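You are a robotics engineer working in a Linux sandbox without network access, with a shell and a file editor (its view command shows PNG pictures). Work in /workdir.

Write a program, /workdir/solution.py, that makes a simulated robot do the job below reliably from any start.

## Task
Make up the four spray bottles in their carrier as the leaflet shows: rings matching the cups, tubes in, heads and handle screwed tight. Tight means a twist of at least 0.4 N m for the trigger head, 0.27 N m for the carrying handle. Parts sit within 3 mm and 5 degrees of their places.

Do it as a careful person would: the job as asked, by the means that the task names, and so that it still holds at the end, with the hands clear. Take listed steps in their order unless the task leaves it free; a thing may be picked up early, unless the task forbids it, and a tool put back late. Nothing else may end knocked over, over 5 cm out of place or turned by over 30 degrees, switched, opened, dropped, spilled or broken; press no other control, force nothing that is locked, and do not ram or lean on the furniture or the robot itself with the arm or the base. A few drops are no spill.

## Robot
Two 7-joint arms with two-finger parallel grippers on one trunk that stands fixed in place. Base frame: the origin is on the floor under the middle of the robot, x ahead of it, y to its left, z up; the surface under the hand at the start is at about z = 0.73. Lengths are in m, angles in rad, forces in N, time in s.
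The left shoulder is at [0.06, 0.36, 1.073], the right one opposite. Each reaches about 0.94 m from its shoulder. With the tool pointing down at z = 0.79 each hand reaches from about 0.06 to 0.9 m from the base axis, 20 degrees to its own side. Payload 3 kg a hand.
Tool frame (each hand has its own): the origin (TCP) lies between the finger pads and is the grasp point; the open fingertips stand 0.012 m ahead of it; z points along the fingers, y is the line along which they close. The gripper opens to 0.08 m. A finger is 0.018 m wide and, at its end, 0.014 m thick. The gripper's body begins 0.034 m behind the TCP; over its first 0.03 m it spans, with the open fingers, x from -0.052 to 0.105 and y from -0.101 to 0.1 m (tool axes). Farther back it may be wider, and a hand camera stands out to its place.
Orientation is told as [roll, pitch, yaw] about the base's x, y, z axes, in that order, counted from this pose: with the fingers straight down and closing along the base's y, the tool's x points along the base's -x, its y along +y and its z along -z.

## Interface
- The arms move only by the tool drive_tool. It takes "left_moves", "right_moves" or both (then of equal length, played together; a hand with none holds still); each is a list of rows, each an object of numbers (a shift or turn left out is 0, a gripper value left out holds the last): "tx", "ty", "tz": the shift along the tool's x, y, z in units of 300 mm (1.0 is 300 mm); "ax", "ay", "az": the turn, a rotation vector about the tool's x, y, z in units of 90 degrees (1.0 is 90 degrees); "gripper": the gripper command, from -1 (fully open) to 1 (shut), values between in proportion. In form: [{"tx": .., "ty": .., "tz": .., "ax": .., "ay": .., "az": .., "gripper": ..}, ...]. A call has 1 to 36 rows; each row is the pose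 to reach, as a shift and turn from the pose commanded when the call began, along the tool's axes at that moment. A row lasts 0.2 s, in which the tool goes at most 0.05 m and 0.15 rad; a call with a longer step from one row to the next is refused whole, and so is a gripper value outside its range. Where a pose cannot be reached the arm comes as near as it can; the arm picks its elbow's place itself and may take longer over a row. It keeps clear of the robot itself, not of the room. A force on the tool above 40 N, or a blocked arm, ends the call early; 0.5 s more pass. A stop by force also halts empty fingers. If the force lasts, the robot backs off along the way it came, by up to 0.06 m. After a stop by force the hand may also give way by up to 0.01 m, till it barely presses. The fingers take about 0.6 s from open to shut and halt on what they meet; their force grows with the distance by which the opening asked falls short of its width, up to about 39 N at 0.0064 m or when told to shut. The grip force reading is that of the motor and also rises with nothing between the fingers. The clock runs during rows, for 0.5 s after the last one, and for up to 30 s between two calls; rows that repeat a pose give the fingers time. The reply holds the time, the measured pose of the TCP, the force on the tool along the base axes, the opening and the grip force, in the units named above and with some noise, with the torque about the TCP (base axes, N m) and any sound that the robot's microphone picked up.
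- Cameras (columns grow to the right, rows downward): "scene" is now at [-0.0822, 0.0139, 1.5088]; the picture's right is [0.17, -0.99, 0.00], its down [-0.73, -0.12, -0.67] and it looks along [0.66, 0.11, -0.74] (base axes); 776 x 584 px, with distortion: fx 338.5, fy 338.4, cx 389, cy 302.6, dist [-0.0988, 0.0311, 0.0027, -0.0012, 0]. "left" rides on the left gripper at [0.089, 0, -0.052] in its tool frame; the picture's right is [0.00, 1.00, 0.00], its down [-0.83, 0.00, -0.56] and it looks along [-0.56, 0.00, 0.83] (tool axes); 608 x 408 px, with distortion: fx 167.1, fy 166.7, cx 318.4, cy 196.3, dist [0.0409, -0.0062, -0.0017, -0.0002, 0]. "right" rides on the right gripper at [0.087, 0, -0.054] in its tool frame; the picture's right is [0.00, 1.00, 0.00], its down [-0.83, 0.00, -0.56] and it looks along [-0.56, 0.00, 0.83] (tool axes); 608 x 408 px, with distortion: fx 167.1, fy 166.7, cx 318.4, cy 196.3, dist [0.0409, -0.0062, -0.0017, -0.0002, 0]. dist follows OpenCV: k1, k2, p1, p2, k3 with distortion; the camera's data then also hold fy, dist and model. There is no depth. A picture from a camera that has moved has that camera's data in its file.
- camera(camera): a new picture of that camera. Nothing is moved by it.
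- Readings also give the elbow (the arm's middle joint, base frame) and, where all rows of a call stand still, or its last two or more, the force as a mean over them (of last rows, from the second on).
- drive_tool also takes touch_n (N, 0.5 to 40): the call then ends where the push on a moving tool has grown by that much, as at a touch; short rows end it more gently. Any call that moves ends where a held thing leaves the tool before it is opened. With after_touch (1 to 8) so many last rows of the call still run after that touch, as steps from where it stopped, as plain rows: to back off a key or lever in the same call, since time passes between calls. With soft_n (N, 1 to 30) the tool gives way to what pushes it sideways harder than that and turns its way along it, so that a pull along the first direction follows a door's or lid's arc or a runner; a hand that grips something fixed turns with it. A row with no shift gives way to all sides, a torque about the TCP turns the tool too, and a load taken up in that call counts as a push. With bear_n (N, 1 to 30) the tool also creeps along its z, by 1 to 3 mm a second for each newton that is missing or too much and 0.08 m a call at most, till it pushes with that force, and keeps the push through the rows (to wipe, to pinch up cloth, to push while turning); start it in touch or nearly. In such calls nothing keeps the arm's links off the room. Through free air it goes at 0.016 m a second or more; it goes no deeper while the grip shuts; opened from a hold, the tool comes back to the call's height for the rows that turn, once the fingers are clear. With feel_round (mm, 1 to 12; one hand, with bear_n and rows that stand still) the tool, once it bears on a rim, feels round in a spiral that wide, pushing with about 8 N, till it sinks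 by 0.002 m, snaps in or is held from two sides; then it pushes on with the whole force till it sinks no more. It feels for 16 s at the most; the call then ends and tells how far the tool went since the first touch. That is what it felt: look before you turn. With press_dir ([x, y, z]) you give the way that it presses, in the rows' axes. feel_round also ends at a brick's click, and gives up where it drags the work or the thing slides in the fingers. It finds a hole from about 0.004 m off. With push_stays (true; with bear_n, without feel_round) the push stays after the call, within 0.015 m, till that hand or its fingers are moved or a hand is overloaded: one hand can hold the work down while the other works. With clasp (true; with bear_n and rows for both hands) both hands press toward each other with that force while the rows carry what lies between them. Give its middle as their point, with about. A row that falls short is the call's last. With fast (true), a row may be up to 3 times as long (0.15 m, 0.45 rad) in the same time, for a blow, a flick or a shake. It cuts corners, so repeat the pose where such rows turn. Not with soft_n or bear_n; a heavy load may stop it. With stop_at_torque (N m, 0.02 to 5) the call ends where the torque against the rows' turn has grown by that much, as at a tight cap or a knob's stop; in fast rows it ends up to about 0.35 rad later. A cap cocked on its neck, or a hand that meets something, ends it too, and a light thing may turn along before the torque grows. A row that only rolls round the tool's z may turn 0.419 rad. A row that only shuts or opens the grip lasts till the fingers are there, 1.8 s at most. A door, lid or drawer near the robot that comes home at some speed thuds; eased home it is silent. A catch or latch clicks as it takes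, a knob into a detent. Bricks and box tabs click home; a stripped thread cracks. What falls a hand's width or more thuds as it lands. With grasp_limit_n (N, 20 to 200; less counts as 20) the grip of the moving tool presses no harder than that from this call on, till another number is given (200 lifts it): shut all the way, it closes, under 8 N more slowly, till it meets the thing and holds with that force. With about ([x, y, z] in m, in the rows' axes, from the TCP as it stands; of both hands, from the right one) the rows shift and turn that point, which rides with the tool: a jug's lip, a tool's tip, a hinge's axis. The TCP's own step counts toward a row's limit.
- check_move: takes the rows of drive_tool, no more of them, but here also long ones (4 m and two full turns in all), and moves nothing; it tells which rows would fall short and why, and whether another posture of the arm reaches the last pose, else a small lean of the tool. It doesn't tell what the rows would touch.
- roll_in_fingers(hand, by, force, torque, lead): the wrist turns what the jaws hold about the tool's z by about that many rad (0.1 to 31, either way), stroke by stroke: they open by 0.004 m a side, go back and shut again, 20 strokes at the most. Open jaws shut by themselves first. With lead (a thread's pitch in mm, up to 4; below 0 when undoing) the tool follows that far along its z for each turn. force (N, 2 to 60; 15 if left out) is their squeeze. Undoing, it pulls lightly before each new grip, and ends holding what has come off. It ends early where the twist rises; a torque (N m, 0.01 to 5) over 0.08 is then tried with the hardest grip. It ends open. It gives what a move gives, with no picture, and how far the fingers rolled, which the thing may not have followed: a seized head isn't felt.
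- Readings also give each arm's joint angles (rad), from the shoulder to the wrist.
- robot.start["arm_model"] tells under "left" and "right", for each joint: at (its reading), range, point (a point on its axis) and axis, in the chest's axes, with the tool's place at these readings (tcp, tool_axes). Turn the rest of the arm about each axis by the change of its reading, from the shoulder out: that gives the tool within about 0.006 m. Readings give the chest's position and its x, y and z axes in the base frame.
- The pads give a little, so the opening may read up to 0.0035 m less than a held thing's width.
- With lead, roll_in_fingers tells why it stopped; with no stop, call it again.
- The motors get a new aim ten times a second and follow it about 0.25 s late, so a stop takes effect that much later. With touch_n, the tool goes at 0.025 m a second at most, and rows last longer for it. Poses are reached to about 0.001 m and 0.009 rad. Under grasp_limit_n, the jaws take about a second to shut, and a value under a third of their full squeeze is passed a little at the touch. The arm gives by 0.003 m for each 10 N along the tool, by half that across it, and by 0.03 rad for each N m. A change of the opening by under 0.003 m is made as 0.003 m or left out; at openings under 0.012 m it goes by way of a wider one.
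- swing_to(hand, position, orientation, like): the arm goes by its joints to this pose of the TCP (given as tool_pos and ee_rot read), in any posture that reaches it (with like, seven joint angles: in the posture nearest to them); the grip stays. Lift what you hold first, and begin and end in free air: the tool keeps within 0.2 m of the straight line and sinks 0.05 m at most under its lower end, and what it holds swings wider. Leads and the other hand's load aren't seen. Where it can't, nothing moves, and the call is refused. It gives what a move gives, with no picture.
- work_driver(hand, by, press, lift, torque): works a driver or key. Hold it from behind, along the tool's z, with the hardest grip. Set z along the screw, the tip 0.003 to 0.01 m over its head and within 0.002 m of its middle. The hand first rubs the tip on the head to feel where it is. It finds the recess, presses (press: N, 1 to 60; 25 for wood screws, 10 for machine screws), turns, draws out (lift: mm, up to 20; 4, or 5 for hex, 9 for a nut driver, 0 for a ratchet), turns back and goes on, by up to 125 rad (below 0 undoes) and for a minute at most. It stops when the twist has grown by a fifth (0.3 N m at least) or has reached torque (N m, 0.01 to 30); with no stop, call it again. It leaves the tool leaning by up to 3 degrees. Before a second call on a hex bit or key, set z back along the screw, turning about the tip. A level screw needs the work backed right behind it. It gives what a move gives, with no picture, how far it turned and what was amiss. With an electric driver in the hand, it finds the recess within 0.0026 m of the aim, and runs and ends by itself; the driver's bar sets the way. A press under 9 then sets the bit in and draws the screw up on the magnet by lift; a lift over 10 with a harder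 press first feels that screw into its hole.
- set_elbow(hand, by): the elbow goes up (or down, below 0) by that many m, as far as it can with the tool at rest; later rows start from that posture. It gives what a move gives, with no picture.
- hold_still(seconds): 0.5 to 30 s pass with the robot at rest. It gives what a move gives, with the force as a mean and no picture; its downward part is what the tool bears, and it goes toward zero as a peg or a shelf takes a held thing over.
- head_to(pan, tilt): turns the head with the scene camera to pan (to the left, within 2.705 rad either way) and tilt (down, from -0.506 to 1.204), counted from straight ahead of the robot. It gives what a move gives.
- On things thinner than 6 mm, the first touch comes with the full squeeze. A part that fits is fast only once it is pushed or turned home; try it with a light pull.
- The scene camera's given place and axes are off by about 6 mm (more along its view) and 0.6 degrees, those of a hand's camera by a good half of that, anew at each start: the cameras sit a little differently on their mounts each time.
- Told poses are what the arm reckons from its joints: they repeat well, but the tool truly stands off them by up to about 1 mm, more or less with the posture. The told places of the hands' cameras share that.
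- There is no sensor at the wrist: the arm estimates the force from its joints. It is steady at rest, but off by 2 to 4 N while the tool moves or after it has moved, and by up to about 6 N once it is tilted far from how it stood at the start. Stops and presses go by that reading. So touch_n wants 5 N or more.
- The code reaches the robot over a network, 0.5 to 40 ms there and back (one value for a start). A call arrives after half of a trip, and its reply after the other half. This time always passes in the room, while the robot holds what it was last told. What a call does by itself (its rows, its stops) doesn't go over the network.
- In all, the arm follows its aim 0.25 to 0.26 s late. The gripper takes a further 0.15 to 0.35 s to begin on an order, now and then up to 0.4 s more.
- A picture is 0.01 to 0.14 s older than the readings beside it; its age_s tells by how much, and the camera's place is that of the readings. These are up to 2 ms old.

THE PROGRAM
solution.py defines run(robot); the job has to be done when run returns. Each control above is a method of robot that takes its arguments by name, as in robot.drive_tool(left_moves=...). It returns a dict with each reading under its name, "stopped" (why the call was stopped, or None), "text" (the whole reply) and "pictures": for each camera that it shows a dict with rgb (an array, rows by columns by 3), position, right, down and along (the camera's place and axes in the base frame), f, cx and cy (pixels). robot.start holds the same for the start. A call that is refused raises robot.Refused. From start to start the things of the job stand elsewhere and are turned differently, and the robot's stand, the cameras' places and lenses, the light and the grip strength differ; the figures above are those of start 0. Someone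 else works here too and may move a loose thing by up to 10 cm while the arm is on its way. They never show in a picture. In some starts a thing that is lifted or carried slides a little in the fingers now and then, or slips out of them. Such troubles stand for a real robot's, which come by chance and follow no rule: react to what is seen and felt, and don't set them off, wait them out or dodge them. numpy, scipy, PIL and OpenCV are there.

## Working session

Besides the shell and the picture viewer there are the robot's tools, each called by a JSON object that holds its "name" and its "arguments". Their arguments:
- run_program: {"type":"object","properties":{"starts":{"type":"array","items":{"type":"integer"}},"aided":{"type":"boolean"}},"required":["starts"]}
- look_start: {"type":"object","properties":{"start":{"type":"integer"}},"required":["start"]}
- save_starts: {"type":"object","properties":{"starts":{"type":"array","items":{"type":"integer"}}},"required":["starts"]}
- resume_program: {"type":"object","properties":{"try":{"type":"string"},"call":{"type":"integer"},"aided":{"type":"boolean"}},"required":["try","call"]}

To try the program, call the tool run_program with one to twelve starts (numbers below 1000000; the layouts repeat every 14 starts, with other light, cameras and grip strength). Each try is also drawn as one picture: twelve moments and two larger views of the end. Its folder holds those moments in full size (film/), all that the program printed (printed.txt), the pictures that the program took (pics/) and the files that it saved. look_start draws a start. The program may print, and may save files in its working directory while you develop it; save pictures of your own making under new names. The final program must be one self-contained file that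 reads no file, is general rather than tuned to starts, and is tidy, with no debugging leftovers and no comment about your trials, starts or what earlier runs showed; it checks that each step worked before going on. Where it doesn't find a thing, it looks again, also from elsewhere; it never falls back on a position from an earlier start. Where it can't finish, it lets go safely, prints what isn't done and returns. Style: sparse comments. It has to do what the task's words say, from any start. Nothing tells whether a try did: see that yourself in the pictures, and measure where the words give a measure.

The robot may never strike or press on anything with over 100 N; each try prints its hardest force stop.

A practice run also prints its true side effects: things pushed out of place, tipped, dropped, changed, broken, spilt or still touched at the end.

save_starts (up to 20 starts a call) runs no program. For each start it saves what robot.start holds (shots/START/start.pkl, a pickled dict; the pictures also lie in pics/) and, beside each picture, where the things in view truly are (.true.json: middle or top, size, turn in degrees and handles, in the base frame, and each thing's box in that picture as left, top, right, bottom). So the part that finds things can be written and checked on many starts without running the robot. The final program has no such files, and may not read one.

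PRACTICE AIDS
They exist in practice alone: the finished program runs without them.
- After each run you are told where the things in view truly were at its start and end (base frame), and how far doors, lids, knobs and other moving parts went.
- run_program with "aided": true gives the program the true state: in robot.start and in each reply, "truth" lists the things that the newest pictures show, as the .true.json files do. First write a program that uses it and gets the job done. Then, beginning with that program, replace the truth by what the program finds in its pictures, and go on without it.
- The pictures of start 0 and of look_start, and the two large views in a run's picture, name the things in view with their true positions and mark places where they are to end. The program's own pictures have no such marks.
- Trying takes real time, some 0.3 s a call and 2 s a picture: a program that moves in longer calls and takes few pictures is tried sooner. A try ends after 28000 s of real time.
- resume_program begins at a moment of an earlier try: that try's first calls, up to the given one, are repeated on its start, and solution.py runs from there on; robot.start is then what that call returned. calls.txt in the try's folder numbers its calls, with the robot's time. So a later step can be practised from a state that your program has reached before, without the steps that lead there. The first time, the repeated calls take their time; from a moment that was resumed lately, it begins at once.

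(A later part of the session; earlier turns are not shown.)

```bash
cd /workdir/dev; cat p7_rig.py
```

```text
class Trouble(Exception):
    """Something went otherwise than planned."""


def eye_at(eye, yaw, pitch=0):
    R = rot(Z * yaw * DEG) @ rot(Y * pitch * DEG) @ DOWN
    return Pose(eye - R @ LENS.p, R)


def creep(start, goal, step):
    n = int(norm(goal.p - start.p) / step) + 1
    return [start.toward(goal, (i + 1) / n) for i in range(n)]


def arc(pose, axis, start, end, step=.13, pitch=0.0):
    """Poses turned about the upright through axis, following a thread of that pitch."""
    return [pose.turned(Z * a, axis).shifted(Z * pitch * (a - start) / (2 * np.pi))
            for a in np.linspace(start, end, int(abs(end - start) / step) + 2)[1:]]


SET = [(HANDLE, 1), (TUBE, 4), (HEAD, 4)] + [(ring, 1) for ring in RINGS.values()] + [(BOTTLE, 4)]
OUTLOOKS = {'left': [(-.15, .22), (.05, .28), (0, .5)], 'right': [(-.15, -.03), (-.15, -.3), (.02, -.28)]}


class Rig:
    """Both hands and the cameras, with what is known of the place."""

    def __init__(self, robot):
        self.link = Link(robot)
        self.hands = [Hand(self.link, side) for side in SIDES]
        self.world, self.mount, self.cast, self.first, self.wary = None, np.zeros(6), np.ones(3), None, True

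    def other(self, hand):
        return self.hands[hand is self.hands[0]]

    def room(self, hand, work=(), but=()):
        other = self.other(hand)
        return Room(self.world, work, but, arm_things(other, other.pose, other.joints, other.gap))

    def check(self, hand, stopped=None):
        """Raises Trouble if the held part is gone or the move was stopped."""
        if hand.load and (hand.gap < hand.taken.grip.width - .004 or 'left the tool' in hand.link.reading['text']):
            log('SLIP', hand.load.kind.name, hand.pose.p, hand.gap, stopped)
            name, hand.load = hand.load.kind.name, None
            raise Trouble(f'the {name} slipped out of the fingers')
        if stopped:
            raise Trouble(f'the {hand.side} hand was stopped: {stopped}')

    def line(self, hand, goal, within=.0015, pace=.5, **options):
        self.check(hand, hand.line(goal, within, pace, **options))

    def straighten(self, hand, room, body):
        q = elbow_up(hand, room, body)
        if q is not None:
            before, pose = hand.joints, hand.pose
            self.check(hand, hand.swing(q))
            log('elbow', before, hand.joints, hand.off(pose))

    def travel(self, hand, goal, seed, gap=None, work=(), alone=True):
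        """Takes the hand to a pose near the posture seed, clear of all that is known."""
        if alone:
            self.park(self.other(hand))
        room, q = self.room(hand, work), hand.chain.solve([goal], seed)[0][0]
        body = pieces(hand.gap, hand.load.kind, hand.hold) if hand.load else pieces(max(hand.gap, gap or 0))
        floor = BOARD_Z + .19 if not hand.load and norm(flat(goal.p - hand.pose.p)) > .04 else 0
        self.straighten(hand, room, body)
        for path, rooms in filter(None, routes(hand, room, body, (hand.pose, hand.joints), (goal, q), floor)):
            if elbow_keeps_clear(hand, room, path) and hand.reaches(path[1:]):
                ways = unit(np.diff([pose.p for pose in path], axis=0))
                bends = np.r_[1, np.sum(ways[1:] * ways[:-1], 1), 1] < .7
                pace = np.clip(np.array(rooms) / .03, .3, .75 if hand.load else 1) * np.where(bends, .6, 1)
                self.check(hand, hand.drive(eased(path, np.minimum(pace[1:], pace[:-1])), gap))
                log('arrived', hand.joints)
                self.straighten(hand, room, body)
                return hand.off(goal) > .004 and self.line(hand, goal)
        hand.shunned.append(goal)
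        raise Trouble(f'the {hand.side} hand finds no way')

    def park(self, hand):
        if hand.off(hand.rest) > .02:
            self.travel(hand, hand.rest, hand.rest_joints, alone=False)

    def look(self, hand):
        return self.world.prepare(hand.look())

    def scene(self):
        return View(self.link.picture('scene'), self.mount, cast=self.cast)

    def look_at(self, hand, point, height, back=.12, yaw=0):
        """A view down on the point, or None if the hand can't get there."""
        options = [(turn, pitch, nearer) for turn in (0, 30, -30, 60, -60) for pitch in (10, -5, -20) for nearer in (0, .08, .16)]
        poses = [eye_at(point + Z * height - heading((yaw + turn) * DEG) * (back + nearer), yaw + turn, pitch) for turn, pitch, nearer in options]
        costs = [(abs(turn) + abs(pitch - 10)) * DEG / 2 + 4 * nearer for turn, pitch, nearer in options]
        for _, i, q in cheapest(hand, Room(self.world), poses, costs, lambda i: [(poses[i], pieces(WIDEST + .02))], count=2):
            try:
                self.travel(hand, poses[i], q, WIDEST)
                return self.look(hand)
            except Trouble:
                pass

    def find_bearings(self):
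        """Finds the carrier and the leaflet, and how the cameras sit on their mounts."""
        for hand in self.hands:
            hand.line(Pose(level(hand.pose.p, max(1.15, hand.pose.p[2])), DOWN), .01, gap=WIDEST)
            hand.line(hand.rest, .01)
            hand.swing(hand.rest_joints)
        for pan, down in ((0, .85), (.25, .8), (-.25, .8), (0, 1.0)):
            self.link.call('head_to', pan=pan, tilt=down)
            scene = self.scene()
            self.world = find_carrier(scene)
            if self.world:
                break
        else:
            raise Trouble('the carrier is not to be seen')
        world, stations, views = self.world, [], []
        self.cast = world.cast(scene)
        scene.balance(self.cast)
        for hand in self.hands:
            middle, shots = world.station.p, []
            above = hand.nearer(Pose(level(middle - .05 * X, 1.1), DOWN))
            self.line(hand, above, .01, 1)
            for eye, yaw in (((-.03, -.08, .26), 70), ((-.03, .08, .26), -70), ((-.08, 0, .25), 0)):
                self.line(hand, hand.nearer(eye_at(middle + eye, yaw)), .01, 1)
                shots.insert(0, hand.look())
            hand.cast = world.cast(shots[0])
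            for view in shots:
                view.balance(hand.cast)
            hand.mount, world.station, agreement = calibrate_hand(world, shots, hand.pose, hand.gap)
            log('calibrated', hand.side, hand.mount, world.station.p, agreement)
            if agreement < .4:
                raise Trouble('the cups are not where they seemed to be')
            stations, views = stations + [world.station], views + shots
            self.line(hand, above, .01, 1)
            self.line(hand, hand.rest, .01, 1)
        world.station = stations[0].toward(stations[1], .5)
        world.station.p[2] = BOARD_Z
        self.mount = calibrate_scene(world, scene)
        world.leaflet = find_leaflet(world, [scene] + views)
        world.parts = [Part(kind, world.station * Pose(place), 'home') for kind, place in HOMES]

    def look_round(self, height, yaw):
        views = []
        for hand in self.hands:
            views += [self.look_at(hand, self.world.station([x, y, 0]), height, yaw=yaw) for x, y in OUTLOOKS[hand.side]]
            self.park(hand)
        return [self.world.prepare(self.scene())] + [view for view in views if view]

    def stands_at(self, kind, pose, state, views):
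        """The part of that kind that is seen standing there, or None."""
        turns = all_round(UPRIGHT, 1 if kind.round else 4 if kind is HANDLE else 12, np.pi if kind is HANDLE else 2 * np.pi)
        found, agreement = max((refine(self.world, Part(kind, pose * Pose(R=R)), views, kind.top if state == 'fitted' else None, .003)
                                for R in turns), key=lambda found: found[1])
        log('stands', kind.name, state, found.p - pose.p, agreement)
        if agreement > (.25 if kind is TUBE else .35) and norm(found.p - pose.p) < .007:
            return Part(kind, found, state)

    def compared(self, views):
        """Those views that have their like in the first survey, told what is new since."""
        earlier, then = self.first
        moved = [part.thing for some, others in ((then, self.world.parts), (self.world.parts, then)) for part in some
                 if not any(part.kind is other.kind and part.kind.distance(part.pose, other.pose) < .004 for other in others)]
        pairs = [(view, before) for view in views for before in earlier if norm(view.pose(.1 * Z) - before.pose(.1 * Z)) < .01]
        for view, before in pairs:
            view.compare(before, moved)
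        return [view for view, _ in pairs]

    def find_loose(self, views, state):
        world, search = self.world, None
        for kind, count in SET:
            while world.count(kind) < count:
                search = search or Search(world, views)
                part, score, agreement = search.best(kind, state)
                log('found', kind.name, state, part.middle, part.pose.z, score, agreement)
                if score < .42 or agreement < (.42 if state == 'loose' else .5):
                    break
                world.parts.append(part)
                search.cover(*part.thing)

    def survey(self, seats=()):
        """Finds anew all parts that are not fitted; seats lists (kind, pose) where one may have come to sit."""
        world, views = self.world, []
        for height, yaw in ((.36, 0), (.34, 35), (.34, -35)):
            views += self.look_round(height, yaw)
            world.parts = [part for part in world.parts if part.state == 'fitted']
            places = [(kind, pose, 'fitted') for kind, pose in seats] + [(kind, world.station * Pose(place), 'home') for kind, place in HOMES]
            for kind, pose, state in places:
                if world.count(kind) < dict(SET)[kind] and not world.fitted(kind, pose.p):
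                    world.parts += filter(None, [self.stands_at(kind, pose, state, views)])
            self.find_loose(views, 'loose')
            if self.first:
                self.find_loose(self.compared(views), 'stray')
            if all(world.count(kind) == count for kind, count in SET):
                break
        self.first = self.first or (views[:7], [copy(part) for part in world.parts])

    def confirm(self, hand, part):
        """Looks at a part from where the hand is and corrects its pose; at a first try, also sees that its neighbours are still there."""
        world, view = self.world, self.look(hand)
        solids = part.kind.top if part.state == 'fitted' else None
        pose, agreement = refine(world, part, [view], solids, .004, .03, (10, 7, 5, 3, 2, 1.5))
        log('confirm', part.kind.name, pose(part.kind.middle), pose(part.kind.middle) - part.middle, rotvec(pose.R @ part.pose.R.T) / DEG, agreement)
        if agreement < .3 or part.state == 'fitted' and norm(pose.p - part.pose.p) > .007:
            if not part.done:
                world.parts.remove(part)
            raise Trouble(f'the {part.kind.name} is not where it should be')
        on_stud = part.kind is HANDLE and part.state == 'fitted'
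        part.pose = Pose(level(world.station.p, pose.p[2]), align(pose.z, Z) @ pose.R) if on_stud else pose
        for other in world.parts if self.wary else ():
            if other.state == 'loose' and other is not part and is_gone(world, other, view):
                raise Trouble(f'a {other.kind.name} has been moved')

    def close_on(self, pick, look=True, alone=True):
        """Brings the fingers round a part and shuts them."""
        hand, part, grip = pick.hand, pick.part, pick.grip

        def give_up(why):
            hand.shunned.append(pick.tool)
            raise Trouble(why)

        self.travel(hand, backed(pick.tool, grip.stand_off), pick.q, grip.opening, alone=alone)
        if look:
            before = pick.tool
            self.confirm(hand, part)
            if norm(pick.tool.p - before.p) > .005:
                self.line(hand, backed(pick.tool, grip.stand_off))
                self.confirm(hand, part)
            least = room_along(hand, Room(self.world, [part.thing]), approach(pick.tool, grip, 0), pick.q)
            log('room', least, hand.joints, pick.q)
            if least < -.002 * self.world.care:
                give_up(f'the {part.kind.name} lies otherwise than it seemed')
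        if abs(hand.gap - grip.opening) > .003:
            hand.grip(grip.opening)
        self.line(hand, backed(pick.tool, min(.03, grip.stand_off)), .001)
        hand.taken = pick
        stopped = hand.line(pick.tool, .001, .12, touch_n=8)
        log('at grip', part.kind.name, hand.pose.p - pick.tool.p, stopped)
        if stopped and hand.off(pick.tool) > .003:
            give_up(f'the fingers met something on their way to the {part.kind.name}')
        gap = hand.grip(0)
        log('gap', gap, grip.width)
        if abs(gap - grip.width) > .003:
            give_up(f'the fingers did not close on the {part.kind.name} as expected')

    def pick_up(self, pick):
        hand, part = pick.hand, pick.part
        self.close_on(pick)
        self.world.parts.remove(part)
        hand.load, hand.hold = part, pick.grip.pose.inv()
        self.line(hand, hand.pose.shifted(Z * lift_of(part)), .005, .3)

    def release(self, hand, by=None):
        """Opens the fingers, and backs them out the way they came."""
        grip, hand.taken, hand.load = hand.taken.grip, None, None
        hand.grip(grip.opening)
        self.line(hand, backed(hand.pose, by or grip.stand_off), .005, .3)

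    def hover(self, hand, seat):
        """Carries the held part to where the camera sees both it and the seat; gives the tool's pose for the seat."""
        for self.world.care in (self.world.care, .4):
            plan = plan_place(hand, hand.load.kind, hand.hold, hand.taken.grip.opening, seat, self.room(hand, seat.work))
            if plan:
                self.travel(hand, backed(plan[1].shifted(Z * seat.hover), LOOK_BACK), plan[2])
                return plan[1]
        hand.shunned.append(hand.taken.tool)
        raise Trouble(f'the {hand.load.kind.name} can not be put in place as it is held')

    def lower(self, hand, depth):
        """Lowers the held part till it touches, and lets go."""
        hand.drive(creep(hand.pose, hand.pose.shifted(-Z * depth), .003), touch_n=6)
        hand.load.pose, hand.load.state = hand.pose * hand.hold, 'loose'
        self.world.parts.append(hand.load)
        self.release(hand)

    def lay_down(self, hand, seat):
        part, tool = hand.load, self.hover(hand, seat)
        self.line(hand, tool.shifted(Z * seat.hover), .001)
        self.lower(hand, seat.hover + .004)
        part.pose = seat.pose

    def sight(self, hand, seat, tool):
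        """Sees how the part lies in the fingers and where the seat is; gives the tool's pose that brings them together."""
        view, kind = self.look(hand), hand.load.kind
        hold, agreement = refine_hold(view, hand.pose, kind, hand.hold)
        log('hold', kind.name, (hold.p - hand.hold.p), rotvec(hold.R @ hand.hold.R.T) / DEG, agreement)
        if agreement > .3:
            hand.hold = hold
        others = [part.thing for part in self.world.parts if part.kind is not BOTTLE and all(part.pose is not pose for pose, _ in seat.marks)]
        shift, agreement = refine_marks(view, seat.marks, others + [(hand.pose * hand.hold, kind.solids)])
        log('marks', shift, agreement)
        R = tool.R @ hand.hold.R
        return Pose(seat.pose.p + flat(shift) * (agreement > .25), align(R[:, 2], Z) @ R) * hand.hold.inv()

    def insert(self, hand, seat, tool):
        """Lowers the held part into the seat by touch; tells whether it went all the way."""
        start = tool.shifted(Z * (seat.entry + .004))
        self.line(hand, start, .0006, .3)
        entered, nearly = tool.shifted(Z * (seat.entry - .004)), tool.shifted(Z * min(.004, seat.entry - .004))
        rows = creep(start, entered, .002) + creep(entered, nearly, .005) + creep(nearly, tool.shifted(-Z * (seat.slack + .004)), .0015)
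        touched = hand.drive(rows, touch_n=7)
        left = hand.pose.p[2] - tool.p[2]
        log('insert', left, hand.pose.p - tool.p, hand.read('ft_force'), touched)
        self.check(hand)
        if touched and -seat.slack < left < .0045:
            return True
        self.line(hand, Pose(level(hand.pose.p, start.p[2]), hand.pose.R), .005, .3)
        return False

    def put(self, hand, seat):
        """Sets the held part on the seat, looking again and feeling round where it doesn't go in; keeps hold of it."""
        for reach, count in ((0, 0), (.0016, 6), (.003, 10), (.0045, 14)):
            for _ in range(3):
                planned = self.hover(hand, seat)
                tool = self.sight(hand, seat, planned)
                if norm(tool.p - planned.p) < .006 and norm(rotvec(tool.R @ planned.R.T)) < 4 * DEG:
                    break
            self.line(hand, tool.shifted(Z * seat.hover), .005, .3)
            for offset in [0 * X, *circle(reach, 0, count)]:
                if self.insert(hand, seat, tool.shifted(offset)):
                    pose = hand.pose * hand.hold
                    hand.load.pose = Pose(level(pose.p, seat.pose.p[2]), align(pose.z, Z) @ pose.R)
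                    hand.load.state = 'fitted'
                    self.world.parts.append(hand.load)
                    part, hand.load = hand.load, None
                    return part
            self.line(hand, tool.shifted(Z * seat.hover), .005, .3)
        hand.shunned += [hand.taken.tool, tool]
        raise Trouble(f'the {hand.load.kind.name} does not go into its place')

    def clear_hands(self):
        """Lays down or lets go of whatever the hands have, a held part where it came from if it can."""
        for hand in self.hands:
            if hand.load:
                try:
                    self.lay_down(hand, Seat(hand.load.pose, lift_of(hand.load) - .012, [(self.world.station, RACK)], False))
                except Trouble:
                    if hand.load:
                        self.lower(hand, hand.pose.p[2] - BOARD_Z)
            if hand.taken:
                self.release(hand)
```

```bash
cd /workdir/dev; cat p8_job.py; cat rec.py; cat dv.py; cat ed.py lg.sh mk.sh
```

```text
HEAD_PITCH, HANDLE_PITCH = .003, .00125
HEAD_TWIST, HANDLE_TWIST = .75, .62


class Job(Rig):
    """The leaflet's steps."""

    def layers(self, i):
        return BOTTLE, RINGS[self.world.colours[i]], TUBE, HEAD

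    def part(self, kind, i):
        """The part of that kind that is fitted at cup i, or None."""
        return self.world.fitted(kind, self.world.station(0 * X if kind is HANDLE else CUP_PLACES[i]))

    def seat(self, kind, i):
        world = self.world
        if kind is BOTTLE:
            pose, entry, marks = world.cups()[i][0], CUP_HEIGHT, world.cups()
        elif kind is HANDLE:
            pose, entry, marks = world.station * Pose(Z * .035), .012, world.cups()
        else:
            bottle, ring, tube_ = (self.part(below, i) for below in self.layers(i)[:3])
            height, entry = {TUBE: (.012, .139), HEAD: (.144, .023)}.get(kind, (.1205, .031))
            pose = Pose(bottle.pose.p + Z * height, world.station.R)
            marks = [ring.thing if ring else (bottle.pose, plain(BOTTLE)[1:])] + ([(tube_.pose, plain(TUBE)[2:])] if tube_ else [])
        return Seat(pose, entry, world.under(Part(kind, pose)), marks=marks, slack=.0025 if kind is HANDLE else .006)

    def open_seats(self):
        """Where a part could sit next, as (kind, pose)."""
        kinds = [next((kind for kind in self.layers(i) if not self.part(kind, i)), HANDLE) for i in range(4)]
        return [(kind, self.seat(kind, i).pose) for i, kind in enumerate(kinds)]

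    def due(self):
        """The steps that remain, in the leaflet's order, each as its name, its method, the kind of part and the cup."""
        steps, after = [], {HEAD: (self.run_down, self.tighten, self.aim_nozzle), HANDLE: (self.screw_handle,)}
        order = [(BOTTLE, i) for i in (1, 0, 3, 2)] + [(self.layers(i)[n], i) for n in (1, 2, 3) for i in range(4)] + [(HANDLE, 0)]
        for kind, i in order:
            part, where = self.part(kind, i), '' if kind is HANDLE else f' at the {self.world.colours[i]} cup'
            methods = [self.fit] * (not part) + [step for step in after.get(kind, ()) if not part or step.__name__ not in part.done]
            steps += [(f'{step.__name__.replace("_", " ")}: {kind.name}{where}', step, kind, i) for step in methods]
        return steps

    def work(self):
        """Takes the steps in turn; after any trouble it frees the hands and looks over the desk anew."""
        failures, unsure = {}, False
        while self.due():
            name, step, kind, i = self.due()[0]
            self.wary, self.world.care = name not in failures, 1.0
            try:
                if unsure:
                    self.clear_hands()
                    self.survey(self.open_seats())
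                    unsure = False
                    continue
                self.take(step, kind, i)
                for hand in self.hands:
                    hand.shunned.clear()
            except (Trouble, self.link.robot.Refused) as trouble:
                print(f'{name}: {trouble}')
                failures[name], unsure = failures.get(name, 0) + 1, True
                if failures[name] > 7:
                    return

    def take(self, step, kind, i):
        if step == self.fit:
            return self.fit(kind, i)
        part = self.part(kind, i)
        step(part)
        part.done.add(step.__name__)

    def choose_pick(self, parts, seat):
        """A pick that takes one of the parts to the seat, a stray one first; if need be, one is laid elsewhere before."""
        world = self.world
        for group in filter(None, [[part] for part in parts if part.state == 'stray'] + [parts]):
            for world.care in (1.0, .4):
                pick = plan_transfer(world, self.hands, group, seat)
                shift = not pick and next(filter(None, (plan_shift(world, self.hands, part, seat) for part in group)), None)
                if shift:
                    log('shift', shift[0].part.kind.name, shift[1].pose.p)
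                    self.pick_up(shift[0])
                    self.lay_down(shift[0].hand, shift[1])
                    pick = plan_transfer(world, self.hands, group, seat)
                if pick:
                    return pick
        raise Trouble('no hand can take one')

    def fit(self, kind, i):
        parts, seat = [part for part in self.world.parts if part.kind is kind and part.state != 'fitted'], self.seat(kind, i)
        if not parts:
            raise Trouble('none is to be seen')
        pick = self.choose_pick(parts, seat)
        log('pick', kind.name, pick.hand.side, pick.part.middle, pick.grip.lean, pick.grip.width, pick.cost, self.world.care)
        self.pick_up(pick)
        part = self.put(pick.hand, seat)
        self.release(pick.hand)
        self.confirm(pick.hand, part)

    def grip_to_turn(self, part, grips, worth):
        """Grips a standing part in the way whose sweep is worth most; gives the hand and its least and greatest turn."""
        part.pose = Pose(part.pose.p, align(part.pose.z, Z) @ part.pose.R)
        options = [(pick, min(steps) * SWEEP, max(steps) * SWEEP) for hand in self.hands
                   for pick, steps in plan_turns(self.world, hand, part, grips)]
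        if not options:
            raise Trouble(f'no hand can turn the {part.kind.name}')
        pick, low, high = max(options, key=lambda o: worth(o[1], o[2]) - .5 * o[0].cost)
        log('turn grip', pick.hand.side, pick.grip.lean, low / DEG, high / DEG)
        self.close_on(pick)
        return pick.hand, low, high

    def follow(self, hand, part):
        """Notes where the hand has turned a part to."""
        pose = hand.pose * hand.taken.grip.pose.inv()
        part.pose = Pose(level(part.pose.p, pose.p[2]), align(pose.z, Z) @ pose.R)

    def run_down(self, head):
        """Screws a head down: pressed, the bottle stands still; eased, it turns back with the head."""
        hand, low, high = self.grip_to_turn(head, FLATS, lambda low, high: min(high - low, 4))
        start, axis, at, turned, sunk = hand.pose, head.pose.p, 0, 0, 0
        while turned < 830 * DEG or (sunk < .005 and turned < 1700 * DEG):
            eased_, pressed = start.shifted(Z * (.001 - sunk)), start.shifted(-Z * (.005 + sunk))
            rows = arc(eased_, axis, at, at) * 2 + arc(eased_, axis, at, high) + arc(eased_, axis, high, high)
            rows += arc(pressed, axis, high, high) * 2 + arc(pressed, axis, high, low, pitch=HEAD_PITCH)
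            self.check(hand, hand.drive(rows, loaded=True))
            at, turned, sunk = low, turned + high - low, start.p[2] - hand.pose.p[2]
            log('stroke', turned / DEG, sunk, hand.read('ft_force'), hand.read('torque'), hand.gap)
        hand.drive([start.turned(Z * at, axis).shifted(-Z * sunk)] * 2, loaded=True)
        self.follow(hand, head)
        head.pose.p[2] = self.world.fitted(BOTTLE, head.pose.p).pose.p[2] + .138
        self.release(hand)
        if sunk < .004:
            raise Trouble('the head does not screw down')

    def turn_head(self, head, yaw):
        """Turns a head to that bearing; its bottle goes along."""
        for _ in range(4):
            turn = wrap(yaw - bearing(head.pose.R[:, 0]))
            if abs(turn) < 3 * DEG:
                return
            ways = lambda low, high: [(abs(way - np.clip(way, low, high)), np.clip(way, low, high)) for way in (turn, turn - np.sign(turn) * 2 * np.pi)]
            hand, low, high = self.grip_to_turn(head, FLATS, lambda low, high: -4 * min(ways(low, high))[0])
            turn = wrap(yaw - bearing(head.pose.R[:, 0]))
            rows = arc(hand.pose.shifted(Z * .001), head.pose.p, 0, min(ways(low, high))[1])
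            self.check(hand, hand.drive(rows[:1] + rows + [rows[-1]] + [rows[-1].shifted(-Z * .001)]))
            self.follow(hand, head)
            self.release(hand)
        raise Trouble('the head can not be turned that far')

    def tighten(self, head):
        """One hand holds the bottle while the other twists the head."""
        holder, twister = next(plan_tightening(self.world, self.hands, self.world.fitted(BOTTLE, head.pose.p), head), (None, None))
        if not holder:
            raise Trouble('the hands can not both get at the bottle')
        log('tighten', holder.hand.side, holder.grip.lean, bearing(-holder.tool.z) / DEG, bearing(twister.part.pose.R[:, 0]) / DEG, twister.grip.lean)
        self.turn_head(head, bearing(twister.part.pose.R[:, 0]))
        twister.part, hand = head, twister.hand
        self.close_on(holder, look=False)
        self.close_on(twister, alone=False)
        start = hand.pose
        for _ in range(8):
            zero, at = self.link.twists(), 0
            while at > -TWIST + DEG:
                if at == 0:
                    hand.drive(arc(start, head.pose.p, 0, -TWIST, 2 * DEG), loaded=True, stop_at_torque=.6)
                    at = min(rotvec(hand.aim.R @ start.R.T)[2], -DEG)
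                else:
                    hand.drive(arc(start, head.pose.p, at, max(at - 4 * DEG, -TWIST), 2 * DEG), loaded=True)
                    at -= 4 * DEG
                now = self.link.twists()
                twist = (now[hand.side] - zero[hand.side] - now[holder.hand.side] + zero[holder.hand.side]) / 2
                log('twist', at / DEG, twist, now, zero)
                if twist > HEAD_TWIST:
                    self.follow(hand, head)
                    self.release(hand)
                    self.park(hand)
                    return self.release(holder.hand)
            holder.hand.grip(holder.grip.opening)
            hand.drive(eased([hand.aim, start], .5), loaded=True)
            holder.hand.grip(0)
        raise Trouble('the head does not come tight')

    def aim_nozzle(self, head):
        """Points the nozzle sideways away from the carrier, as far as the hands can."""
        station = self.world.station
        try:
            self.turn_head(head, bearing(station.R[:, 1] * station.inv()(head.pose.p)[1]))
        except Trouble as trouble:
            print('the nozzle stays as it is:', trouble)
            self.clear_hands()

    def screw_handle(self, handle):
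        """Turns the handle, half a turn or so a grip; the carrier's nest holds against it."""
        for _ in range(20):
            hand, low, _ = self.grip_to_turn(handle, BAR_GRIPS, lambda low, high: -low)
            handle.done.add('begun')
            tight = self.turn_till_tight(hand, handle.pose.p, low)
            self.follow(hand, handle)
            self.release(hand)
            if tight:
                return
        raise Trouble('the handle does not come tight')

    def turn_till_tight(self, hand, axis, end):
        """Turns clockwise, at most to the angle end; where the twist seems to rise, goes on by small steps and reads it at rest."""
        start, zero, at, twists = hand.pose.shifted(-Z * .002), self.link.twists()[hand.side], 0, []
        hand.drive([start] * 2)
        while at > end + DEG:
            slowly = twists and (len(twists) < 3 or np.mean(twists[-3:]) > .22)
            to, before = max(end, at - 2 * DEG) if slowly else end, hand.aim
            rows = arc(start.shifted(Z * HANDLE_PITCH * at / (2 * np.pi)), axis, at, to, .06, HANDLE_PITCH)
            stopped = hand.drive(rows, loaded=True, **({} if slowly else {'stop_at_torque': .4}))
            self.check(hand, stopped and 'torque' not in stopped and stopped)
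            at -= (.2 - rotvec(hand.aim.R @ before.R.T)[2]) % (2 * np.pi) - .2
            twists = (twists if slowly else []) + [self.link.twists()[hand.side] - zero]
            log('handle', at / DEG, hand.pose.p, hand.read('ft_force'), zero, twists[-1], hand.gap, stopped and 'stop')
            if sum(twists[-2:]) > 2 * HANDLE_TWIST:
                return True
        return False


def run(robot):
    job, left = Job(robot), ['everything']
    try:
        job.find_bearings()
        job.survey()
        job.work()
        left = [step[0] for step in job.due()]
    except (Trouble, robot.Refused) as trouble:
        print('stopping:', trouble)
    try:
        job.clear_hands()
        for hand in job.hands:
            job.park(hand)
    except (Trouble, robot.Refused) as trouble:
        print('the hands are not clear:', trouble)
    print('not done: ' + '; '.join(left) if left else 'done')


import pickle, time, os, traceback
np.set_printoptions(precision=4, suppress=True, linewidth=250)
CALLS = [0]; T0 = time.time(); LINK = []; TAG = ['']; KEEP = True
KINDS = {k.name: k for k, _ in SET}
def log(*a):
    f = lambda x: round(float(x), 4) if isinstance(x, (float, np.floating)) else {k: f(v) for k, v in x.items()} if isinstance(x, dict) else x[:130] if isinstance(x, str) else x
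    print(f'[{CALLS[0]} p{NPIC[0]} t{LINK[0].reading["t"]:.0f}]', *map(f, a), flush=True, file=LOG)
NPIC = [0]; LOG = open('log.txt', 'a'); _print = print
def print(*a, **k):
    if 'file' in k: return _print(*a, **k)
    log('!!', *[str(x) for x in a]); _print(*[str(x)[:130] for x in a])
class Counting:
    def __init__(s, r): s.r = r; s.start = r.start; s.Refused = r.Refused
    def __getattr__(s, n):
        def call(**k):
            CALLS[0] += 1
            return getattr(s.r, n)(**k)
        return call
def _rec(self, camera):
    r = self.robot.camera(camera=camera); pic = dict(r['pictures'][camera]); rd = self.reading
    pic.update(cam=camera, truth=r.get('truth'), tag=TAG[0], t=rd['t'], reading={k: v for k, v in rd.items() if k not in ('pictures', 'arm_model', 'text', 'truth')})
    if camera != 'scene':
        pic['pose'] = (np.array(rd[camera + '_tool_pos']), Rotation.from_euler('xyz', rd[camera + '_ee_rot']).as_matrix() @ DOWN); pic['gap'] = rd[camera + '_finger_gap']
    pic['state'] = state(JOB[0])
    if KEEP: pickle.dump(pic, open('shots.pkl', 'ab'))
    NPIC[0] += 1
    return pic
Link.picture = _rec
JOB = []
def state(job):
    w = job.world
    if not w: return None
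    P = lambda p: (p.p.copy(), p.R.copy())
    return dict(call=CALLS[0], station=P(w.station), colours=w.colours, leaflet=[P(p) for p, _ in w.leaflet], parts=[(p.kind.name, P(p.pose), p.state) for p in w.parts],
                done=[set(p.done) for p in w.parts], scene=(job.mount, job.cast),
                hands=[(h.mount, h.cast, h.load and h.load.kind.name, h.hold and P(h.hold)) for h in job.hands])
def restore(job, s, shots):
    w = job.world = World(Pose(*s['station']), s['colours'])
    w.leaflet = [(Pose(*p), m) for p, m in zip(s['leaflet'], (LEAFLET, LEAFLET_FOOT))]
    w.parts = [Part(KINDS[k], Pose(*p), st) for k, p, st in s['parts']]
    for p, d in zip(w.parts, s['done']): p.done = d
    job.mount, job.cast = s['scene']
    for h, v in zip(job.hands, s['hands']): h.mount, h.cast = v[:2]
    if len(shots) > 14:
        mk = lambda p: View(p, job.mount, cast=job.cast) if p['cam'] == 'scene' else View(p, s['hands'][p['cam'] == 'right'][0], cast=s['hands'][p['cam'] == 'right'][1])
        job.first = [mk(p) for p in shots[7:14]], [Part(KINDS[k], Pose(*p), st) for k, p, st in shots[14]['state']['parts']]
        for p in shots[:15]: pickle.dump(p, open('shots.pkl', 'ab'))
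        NPIC[0] = 15
_init = Job.__init__
def _jinit(self, robot):
    _init(self, robot); JOB[:] = [self]; LINK[:] = [self.link]
Job.__init__ = _jinit
_take = Job.take; STEP = [0]
class Enough(BaseException): pass
def _p(self, step, kind, i):
    TAG[0] = f'{step.__name__} {kind.name} {i}'
    log('=== step', STEP[0], TAG[0], 'cpu %.0f wall %.0f' % (time.process_time(), time.time() - T0))
    pickle.dump((STEP[0], state(self), self.link.robot.start['arm_model']), open('states.pkl', 'ab')); STEP[0] += 1
    if STEP[0] > LAST: raise Enough
    return _take(self, step, kind, i)
Job.take = _p
_run = run; RESUME = None; LAST = 999
def run(robot):
    import warnings; warnings.simplefilter('ignore')
    if RESUME:
        import glob
        d = glob.glob(f'/workdir/runs/{RESUME[0]}*')[0]; f = open(d + '/states.pkl', 'rb'); g = open(d + '/shots.pkl', 'rb')
        while True:
            n, s, model = pickle.load(f)
            if n == RESUME[1]: break
        shots = [pickle.load(g) for _ in range(15)]
        robot.start.setdefault('arm_model', model)
        STEP[0] = n; CALLS[0] = s['call']
        Job.find_bearings = lambda self: restore(self, s, shots)
        _survey = Job.survey
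        def first(self): Job.survey = _survey
        Job.survey = first
    try: _run(Counting(robot))
    except Enough: pass
    log('end', 'cpu %.0f wall %.0f' % (time.process_time(), time.time() - T0))

import os
os.environ['OMP_NUM_THREADS']='1'; os.environ['OPENBLAS_NUM_THREADS']='1'
import glob,pickle,json,time,sys
for f in sorted(glob.glob('/workdir/dev/p[0-9]*_*.py')): exec(compile(open(f).read(),f,'exec'))
np.set_printoptions(precision=4,suppress=True,linewidth=200)
CAR={0:(.65,.05),1:(.65,.05),2:(.6,.05),6:(.6,.05),3:(.75,-.05),4:(.65,0),5:(.7,0),7:(.55,.05),8:(.5,0),9:(.6,-.1),12:(.6,-.1),10:(.65,-.05),11:(.65,-.05),13:(.75,0)}
def load(run):
    f=open(glob.glob(f'/workdir/runs/{run}*')[0]+'/shots.pkl','rb'); out=[]
    while True:
        try: x=pickle.load(f)
        except EOFError: return out
        out+=x if isinstance(x,list) else [x]
def overlay(v,uv,sc=4,pad=12,flip=False,size=None,text=None):
    if not isinstance(uv,list): uv=[uv]
    a=np.vstack(uv)
    b=[max(0,int(a[:,0].min())-pad),max(0,int(a[:,1].min())-pad),min(int(v.size[0]),int(a[:,0].max())+pad),min(int(v.size[1]),int(a[:,1].max())+pad)] if len(a) else [0,0,608,408]
    if b[2]-b[0]<5 or b[3]-b[1]<5: b=[0,0,608,408]
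    if size: sc=size/max(b[2]-b[0],b[3]-b[1])
    im=cv2.resize(np.clip(v.rgb[b[1]:b[3],b[0]:b[2],::-1]*1.25,0,255).astype(np.uint8),None,fx=sc,fy=sc,interpolation=cv2.INTER_CUBIC)
    cols=[(0,255,255),(255,0,255),(255,255,0),(0,0,255)]
    for i,u in enumerate(uv):
        for q in np.clip((u-b[:2]+0.5)*sc-0.5,-999,9999): cv2.circle(im,(int(round(q[0]*16)),int(round(q[1]*16))),14,cols[i%4],-1,cv2.LINE_AA,4)
    im=im[::-1,::-1].copy() if flip else im
    if text: cv2.putText(im,text,(3,14),0,0.45,(0,255,255),1,cv2.LINE_AA)
    return im
def tile(ims,cols,name='/workdir/dev/a.png'):
    H=max(i.shape[0] for i in ims); W=max(i.shape[1] for i in ims)
    ims=[cv2.copyMakeBorder(i,0,H-i.shape[0],0,W-i.shape[1],0) for i in ims]
    while len(ims)%cols: ims.append(ims[0]*0)
    cv2.imwrite(name,np.vstack([np.hstack(ims[i:i+cols]) for i in range(0,len(ims),cols)]))
def fit_shape(x,sigma,sights,reaches,verbose=True):
    """like fit, but solids may depend on x: residual by nearest outline point"""
    x=np.array(x,float); sigma=np.array(sigma,float); mean=x.copy()
    for reach in reaches:
        marks=[]
        for view,pose,solids,others in sights(x):
            P,uv,n,col=contour(view,pose,solids,others); off,ok=find_edges(view,uv,n,col,reach)
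            P=P[ok]
            # bind each point to the closest hull edge of its solid, or to a bore circle
            binds=[]
            best=np.full(len(P),1e9); B=np.zeros((len(P),4))
            for k,s in enumerate(solids):
                a=s.verts[s.edges[:,2]]; d=s.verts[s.edges[:,3]]-a
                t=np.clip(np.einsum('pej,ej->pe',P[:,None]-a,d)/np.sum(d*d,1),0,1); dist=np.linalg.norm(a+t[...,None]*d-P[:,None],axis=2); j=dist.argmin(1) if len(P) else np.zeros(0,int); r=np.arange(len(P)); m=dist[r,j]<best
                best[m]=dist[r,j][m]; B[m]=np.c_[np.full(len(P),k),s.edges[j,2],s.edges[j,3],t[r,j]][m]
                if s.bore:
                    for w in (1,2):
                        dd=np.hypot(np.hypot(P[:,0],P[:,1])-s.bore[0],P[:,2]-s.bore[w]); m=dd<best; best[m]=dd[m]; B[m]=np.c_[np.full(len(P),k),np.full(len(P),-w),np.zeros(len(P)),np.arctan2(P[:,1],P[:,0])][m]
            marks.append((B,n[ok],(uv+off[:,None]*n)[ok]))
        def misses(y,split=False):
            out=[]
            for (view,pose,solids,_),(B,n,e) in zip(sights(y),marks):
                P=np.zeros((len(B),3))
                for k,s in enumerate(solids):
                    m=(B[:,0]==k)&(B[:,1]>=0); b=B[m]; P[m]=s.verts[b[:,1].astype(int)]*(1-b[:,3:])+s.verts[b[:,2].astype(int)]*b[:,3:]
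                    for w in (1,2):
                        m=(B[:,0]==k)&(B[:,1]==-w)
                        if m.any(): P[m]=np.c_[s.bore[0]*np.cos(B[m,3]),s.bore[0]*np.sin(B[m,3]),np.full(m.sum(),s.bore[w])]
                out.append(np.sum((view.project(pose(P))-e)*n,1))
            return out if split else np.concatenate(out)
        r=misses(x); J=np.stack([(misses(x+1e-3*sigma*e)-r)/1e-3 for e in np.eye(len(x))],1); step=np.zeros(len(x))
        for scale in np.geomspace(reach,max(.4,reach/4),5):
            w=1/(1+((r+J@step)/scale)**2)/(4*max(.4,reach/4)**2); H=J.T@(J*w[:,None])+np.eye(len(x)); step=-np.linalg.solve(H,J.T@(w*r)+(x-mean)/sigma)
        x=x+step*sigma; r=misses(x)
        if verbose: print(reach,len(r),'med',round(np.median(abs(r)),3),'in',round(np.mean(abs(r)<.8),2))
    sights(x)
    return x,sigma*np.sqrt(np.diag(np.linalg.inv(H))),misses(x,True),marks
def log(*a): pass
KINDS={k.name:k for k,_ in SET}
def world_of(s):
    w=World(Pose(*s['station']),s['colours'])
    w.leaflet=[(Pose(*p),m) for p,m in zip(s['leaflet'],(LEAFLET,LEAFLET_FOOT))]
    w.parts=[Part(KINDS[k],Pose(*p),st) for k,p,st in s['parts']]
    return w
def view_of(p,w=None,s=None):
    s=s or p['state']; w=w or world_of(s)
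    if p['cam']=='scene': return w.prepare(View(p,s['scene'][0],cast=s['scene'][1]))
    h=s['hands'][p['cam']=='right']
    shade=[block((-.03,.024),(-.11,.11),(-.13,-.032))]+fingers(round(p['gap'],3),.001)
    return w.prepare(View(p,h[0],[(Pose(*p['pose']),shade)],h[1]))
def held(p):
    h=p['state']['hands'][p['cam']=='right']; return KINDS[h[2]],Pose(*h[3])
def sub(f,a,b):
    s=open(f).read(); assert s.count(a)==1,(f,s.count(a),a); open(f,'w').write(s.replace(a,b))
def between(f,a,b,new):
    s=open(f).read(); i=s.index(a); j=s.index(b,i); open(f,'w').write(s[:i]+new+s[j:])
#!/bin/bash
# lg.sh run_start [from-pattern] [lines] [width]
grep -v "\] home\|\] stands\|\] found\|\] track\|\] arrived\|\] elbow\|\] at grip.*None" /workdir/runs/$1/log.txt | sed -n "/${2:-.}/,\$p" | head -${3:-40} | sed 's/stopped in row \([0-9]*\) ([a-z]* hand): the force on the tool changed.*/touch \1/; s/  */ /g; s/\(room [-0-9.]*\).*/\1/; s/\([ []-\?\)0\./\1./g; s/^.[0-9]* //' | cut -c1-${4:-150}
#!/bin/bash
cd /workdir/dev; cat p[0-9]*_*.py rec.py "$@" > ../solution.py
```

```bash
cd /workdir; grep "=== step\|!!\| end " runs/024_start8/log.txt | cut -c1-110; head -c 1500 runs/024_start8/calls.txt
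```

```text
[53 p14 t69] === step 0 fit bottle 1 cpu 11 wall 93
[73 p17 t102] === step 1 fit bottle 0 cpu 12 wall 162
[90 p20 t124] === step 2 fit bottle 3 cpu 13 wall 203
[109 p23 t160] === step 3 fit bottle 2 cpu 18 wall 268
[127 p26 t184] === step 4 fit blue ring 0 cpu 19 wall 312
[145 p29 t211] === step 5 fit green ring 1 cpu 23 wall 367
[164 p32 t242] === step 6 fit red ring 2 cpu 26 wall 432
[176 p33 t262] !! fit: red ring at the red cup: the red ring slipped out of the fingers
[205 p40 t288] === step 7 fit red ring 2 cpu 34 wall 516
[224 p43 t319] === step 8 fit yellow ring 3 cpu 38 wall 571
[248 p47 t356] === step 9 fit dip tube 0 cpu 42 wall 635
[269 p50 t390] === step 10 fit dip tube 1 cpu 44 wall 687
[287 p53 t419] === step 11 fit dip tube 2 cpu 45 wall 739
[307 p56 t449] === step 12 fit dip tube 3 cpu 47 wall 810
[329 p59 t483] === step 13 fit trigger head 0 cpu 49 wall 893
[352 p62 t524] !! fit: trigger head at the blue cup: the trigger head can not be put in place as it is held
[389 p69 t572] === step 14 fit trigger head 0 cpu 71 wall 1102
[407 p72 t619] === step 15 run_down trigger head 0 cpu 78 wall 1181
[426 p73 t691] === step 16 tighten trigger head 0 cpu 81 wall 1452
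[460 p75 t756] === step 17 aim_nozzle trigger head 0 cpu 92 wall 1649
[471 p76 t783] === step 18 fit trigger head 1 cpu 95 wall 1705
[501 p80 t832] === step 19 run_down trigger head 1 cpu 102 wall 1808
[519 p81 t904] === step 20 tighten trigger head 1 cpu 105 wall 2127
[555 p83 t977] === step 21 aim_nozzle trigger head 1 cpu 116 wall 2352
[576 p85 t1018] === step 22 fit trigger head 2 cpu 119 wall 2431
[594 p88 t1052] === step 23 run_down trigger head 2 cpu 124 wall 2509
[616 p89 t1132] === step 24 tighten trigger head 2 cpu 127 wall 2855
[663 p91 t1219] === step 25 aim_nozzle trigger head 2 cpu 142 wall 3134
[674 p92 t1246] === step 26 fit trigger head 3 cpu 146 wall 3199
[694 p93 t1300] !! fit: trigger head at the yellow cup: the right hand was stopped: stopped in row 21 (right h
[723 p100 t1325] === step 27 fit trigger head 3 cpu 173 wall 3368
[744 p103 t1369] === step 28 run_down trigger head 3 cpu 177 wall 3458
[767 p104 t1446] === step 29 tighten trigger head 3 cpu 181 wall 3719
[814 p106 t1527] === step 30 aim_nozzle trigger head 3 cpu 197 wall 3981
[833 p108 t1565] === step 31 fit handle 0 cpu 202 wall 4078
[855 p111 t1597] === step 32 screw_handle handle 0 cpu 205 wall 4147
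[989 p120 t1888] !! done
[989 p120 t1888] end cpu 226 wall 5107
1 1.4 s drive_tool
2 3.5 s drive_tool
3 4.2 s swing_to
4 5.5 s drive_tool
5 7.6 s drive_tool
6 8.6 s swing_to
7 9.6 s head_to
8 9.6 s camera
9 12.8 s drive_tool
10 15.5 s drive_tool
11 15.5 s camera
12 20.0 s drive_tool
13 20.0 s camera
14 22.7 s drive_tool
15 22.7 s camera
16 24.7 s drive_tool
17 27.4 s drive_tool
18 30.1 s drive_tool
19 32.8 s drive_tool
20 32.8 s camera
21 37.3 s drive_tool
22 37.3 s camera
23 40.0 s drive_tool
24 40.0 s camera
25 42.0 s drive_tool
26 44.7 s drive_tool
27 45.5 s check_move
28 47.4 s drive_tool
29 48.8 s swing_to
30 48.8 s camera
31 48.9 s check_move
32 50.8 s drive_tool
33 50.8 s camera
34 51.0 s check_move
35 52.9 s drive_tool
36 54.3 s swing_to
37 54.3 s camera
38 54.4 s check_move
39 56.5 s drive_tool
40 56.6 s check_move
41 59.3 s drive_tool
42 61.1 s swing_to
43 61.1 s camera
44 61.2 s check_move
45 63.3 s drive_tool
46 64.5 s swing_to
47 64.5 s camera
48 64.7 s check_move
49 66.4 s drive_tool
50 66.4 s camera
51 66.5 s check_move
52 68.6 s drive_tool
53 68.6 s camera
54 76.2 s check_move
55 79.0 s drive_tool
56 80.3 s swing_to
57 80.3 s camera
58 81.7 s drive_tool
59 83.8 s drive_tool
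60 85.4 s drive_tool
61 86.7 s drive_tool
62 87.0 s check_move
63 89.7 s drive_tool
64 90.8 s swing_to
65 90.8 s camera
66 92.2 s drive_tool
67 93.3 s drive_tool
68 94.0 s drive_tool
69 94.7 s drive_tool
70 98.9 s drive_tool
71 100.0 s drive_tool
72 101.9 s drive_tool
73 101.9 s camera
74 102.4 s check_move
75 104.3 s drive_tool
76 104.4 s camera
77 105
```

```bash
cd /workdir; cat dev/things.txt | head -40 | cut -c1-260; cat dev/y28.py; cat dev/y22.py; cat dev/w5.py
```

```text
--- 0
   blue neck ring [0.501, 0.149, 0.747] [0.042, 0.042, 0.013] -127.0 0 {}
   clear bottle [0.422, 0.209, 0.816] [0.054, 0.054, 0.15] 177.0 0 {}
   clear bottle [0.498, 0.268, 0.816] [0.054, 0.054, 0.15] 179.0 0 {}
   clear bottle [0.71, 0.24, 0.816] [0.054, 0.054, 0.15] -90.0 0 {}
   clear bottle [0.869, 0.319, 0.756] [0.054, 0.054, 0.15] -97.0 90 {}
   dip tube [0.729, -0.252, 0.818] [0.023, 0.023, 0.154] -90.0 1 {}
   dip tube [0.73, -0.308, 0.818] [0.023, 0.023, 0.154] -90.0 0 {}
   dip tube [0.73, -0.197, 0.818] [0.023, 0.023, 0.154] -90.0 0 {}
   dip tube [0.731, -0.143, 0.818] [0.023, 0.023, 0.154] -90.0 1 {}
   green neck ring [0.612, 0.324, 0.747] [0.042, 0.042, 0.013] -129.0 0 {}
   red neck ring [0.423, 0.433, 0.747] [0.042, 0.042, 0.013] 9.0 0 {}
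   trigger head [0.426, -0.205, 0.753] [0.079, 0.032, 0.06] 106.0 96 {}
   trigger head [0.44, -0.088, 0.754] [0.079, 0.032, 0.06] 53.0 99 {}
   trigger head [0.525, -0.088, 0.754] [0.079, 0.032, 0.06] 158.0 99 {}
   trigger head [0.539, -0.265, 0.754] [0.079, 0.032, 0.06] 69.0 99 {}
   yellow neck ring [0.449, 0.359, 0.747] [0.042, 0.042, 0.013] 85.0 0 {}
--- 1
   blue neck ring [0.486, 0.301, 0.747] [0.042, 0.042, 0.013] 41.0 0 {}
   clear bottle [0.44, 0.414, 0.816] [0.054, 0.054, 0.15] 85.0 0 {}
   clear bottle [0.562, 0.35, 0.816] [0.054, 0.054, 0.15] -83.0 0 {}
   clear bottle [0.723, 0.197, 0.816] [0.054, 0.054, 0.15] 59.0 0 {}
   clear bottle [0.739, 0.379, 0.816] [0.054, 0.054, 0.15] -169.0 0 {}
   dip tube [0.729, -0.251, 0.818] [0.023, 0.023, 0.154] -90.0 1 {}
   dip tube [0.73, -0.307, 0.818] [0.023, 0.023, 0.154] -90.0 0 {}
   dip tube [0.73, -0.197, 0.818] [0.023, 0.023, 0.154] -90.0 0 {}
   dip tube [0.731, -0.143, 0.818] [0.023, 0.023, 0.154] -90.0 1 {}
   green neck ring [0.598, 0.233, 0.747] [0.042, 0.042, 0.013] 32.0 0 {}
   red neck ring [0.425, 0.107, 0.747] [0.042, 0.042, 0.013] -72.0 0 {}
   trigger head [0.498, -0.379, 0.75] [0.079, 0.032, 0.06] 72.0 97 {}
   trigger head [0.501, -0.055, 0.754] [0.079, 0.032, 0.06] -7.0 99 {}
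   trigger head [0.513, -0.122, 0.754] [0.079, 0.032, 0.06] -7.0 99 {}
   trigger head [0.612, -0.097, 0.754] [0.079, 0.032, 0.06] -79.0 99 {}
   yellow neck ring [0.547, 0.458, 0.747] [0.042, 0.042, 0.013] 74.0 0 {}
--- 2
   blue neck ring [0.49, 0.492, 0.745] [0.042, 0.042, 0.013] -96.0 26 {}
   clear bottle [0.483, 0.228, 0.816] [0.054, 0.054, 0.15] -105.0 0 {}
   clear bottle [0.583, 0.333, 0.816] [0.054, 0.054, 0.15] -54.0 0 {}
   clear bottle [0.641, 0.21, 0.816] [0.054, 0.054, 0.15] -105.0 0 {}
   clear bottle [0.829, 0.426, 0.757] [0.054, 0.054, 0.15] -84.0 90 {}
from dv import *
pts=[s.spread(.001) for s in HEAD.solids]
for g in GRIPS[HEAD][:80]:
    if g.cost>.3: continue
    out=[]
    for P in pts:
        d=min((min(s.distance(backed(g.pose,b).inv()(P)).min() for s in fingers(g.opening)+PALM),b) for b in np.arange(0,.06,.002)); out.append('%.1f@%d'%(d[0]*1e3,d[1]*1e3))
    print(g.lean,g.cost,'trigger side y%+d'%np.sign(g.pose.R[0,1]),out)
from dv import *
sh=load('023_start3'); p=sh[-1]; w=world_of(p['state'])
class R: start=pickle.load(open('../shots/3/start.pkl','rb'))
link=Link(R); h=Hand(link,'right'); link.reading=p['reading']
room=Room(w); body=pieces(h.gap)
q=h.chain.solve([h.rest],h.rest_joints)[0][0]
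path,rooms=next(filter(None,routes(h,room,body,(h.pose,h.joints),(h.rest,q),BOARD_Z+.19)))
ways = unit(np.diff([pose.p for pose in path], axis=0))
bends = np.r_[1, np.sum(ways[1:] * ways[:-1], 1), 1] < .7
pace = np.clip(np.array(rooms) / .03, .3, 1) * np.where(bends, .6, 1)
rows=eased(path,np.minimum(pace[1:],pace[:-1]))
q=h.joints
for i,t in enumerate(rows):
    for _ in range(10):
        tp,tR,pts,ax=h.chain.forward(q[None]); e=np.r_[t.p-tp[0],rotvec(t.R@tR[0].T)]
        J=np.c_[np.cross(ax[0],tp[0]-pts[0]),ax[0]].T; q=q+.5*np.linalg.pinv(J)@e
    print(i+1,t.p,rotvec(t.R@DOWN.T)/DEG//1,q.round(2),pts[0,3].round(2),pts[0,5].round(2))
print(w.station.p)
from dv import *
W=pickle.load(open('worlds.pkl','rb'))
KINDS={k.name:k for k in [BOTTLE,TUBE,HEAD,HANDLE]+list(RINGS.values())}
class Rb: pass
def mk(n):
    rb=Rb(); rb.start=pickle.load(open(f'/workdir/shots/{n}/start.pkl','rb')); link=Link(rb)
    st,lf,ps=W[n]; w=World(Pose(*st),['blue','green','red','yellow'])
    w.leaflet=[(Pose(*lf[0]),LEAFLET),(Pose(*lf[1]),LEAFLET_FOOT)]
    w.parts=[Part(KINDS[k],Pose(p,R),s) for k,p,R,s in ps]
    return w,[Hand(link,'left'),Hand(link,'right')]
def th(p): return (p.pose,p.kind.solids)
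if __name__=='__main__':
  for n in map(int,sys.argv[1].split(',')):
    w,hands=mk(n); print('== layout',n,w.station.p)
    def do(kind,pose,entry,i):
        seat=Seat(pose,entry,w.under(Part(kind,pose)))
        t=time.time(); parts=[p for p in w.parts if p.kind is kind and p.state!='done']
        pl=plan_transfer(w,hands,parts,seat)
        if pl is None:
            for part in parts:
                sh=plan_shift(w,hands,part,seat)
                if sh: break
            if sh:
                print('   shift',kind.name,part.middle.round(2),sh[0].hand.side,sh[0].grip.width,sh[0].grip.lean,'to',sh[1].pose(kind.middle).round(2),sh[1].pose.z.round(1),'%.1fs'%(time.time()-t)); part.pose=sh[1].pose
                pl=plan_transfer(w,hands,parts,seat)
        if pl is None: print('  ',kind.name,i,'NO PLAN %.1fs'%(time.time()-t),[p.middle.round(2).tolist() for p in parts]); part=parts[0]; part.pose=pose
        else:
            part=pl.part; c,tool,q=plan_place(pl.hand,kind,pl.grip.pose.inv(),pl.grip.opening,seat,Room(w,seat.work,but=[part]))
            if kind in (HEAD,HANDLE): print('  ',kind.name,i,pl.hand.side,part.middle.round(2),'lean',pl.grip.lean,'w',pl.grip.width,pl.grip.cost,'cost %.2f %.2f %.1fs'%(pl.cost,c,time.time()-t))
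            part.pose=tool*pl.grip.pose.inv()
        part.state='done'
        return part
    cups=w.cups(); B={}
    for i in (1,0,3,2): B[i]=do(BOTTLE,cups[i][0],CUP_HEIGHT,i)
    w.parts=[p for p in w.parts if p.kind not in list(RINGS.values())+[TUBE]]+[Part(k,c[0]*Pose(Z*z),'done') for c in cups for k,z in ((RINGS['red'],.1205),(TUBE,.012))]
    for i in (0,1,2,3):
        p=do(HEAD,cups[i][0]*Pose(Z*.144),.023,i); p.pose=p.pose.shifted(-Z*.006); t=time.time(); print('       yaw',round(bearing(p.pose.R[:,0])/DEG))
        import itertools; P=list(itertools.islice(plan_tightening(w,hands,B[i],p),2)); print('       plans',len(P),'%.1fs'%(time.time()-t))
        for a,b in P[:4]: print('          ',a.hand.side,a.grip.lean,a.grip.stand_off,round(bearing(-a.tool.z)/DEG),'%.1f'%a.cost,'| yaw',round(bearing(b.part.pose.R[:,0])/DEG),b.grip.lean,'%.1f'%b.cost)
        p.pose=cups[i][0]*Pose(Z*.138,rot(Z*(90 if i%2==0 else -90)*DEG))
```

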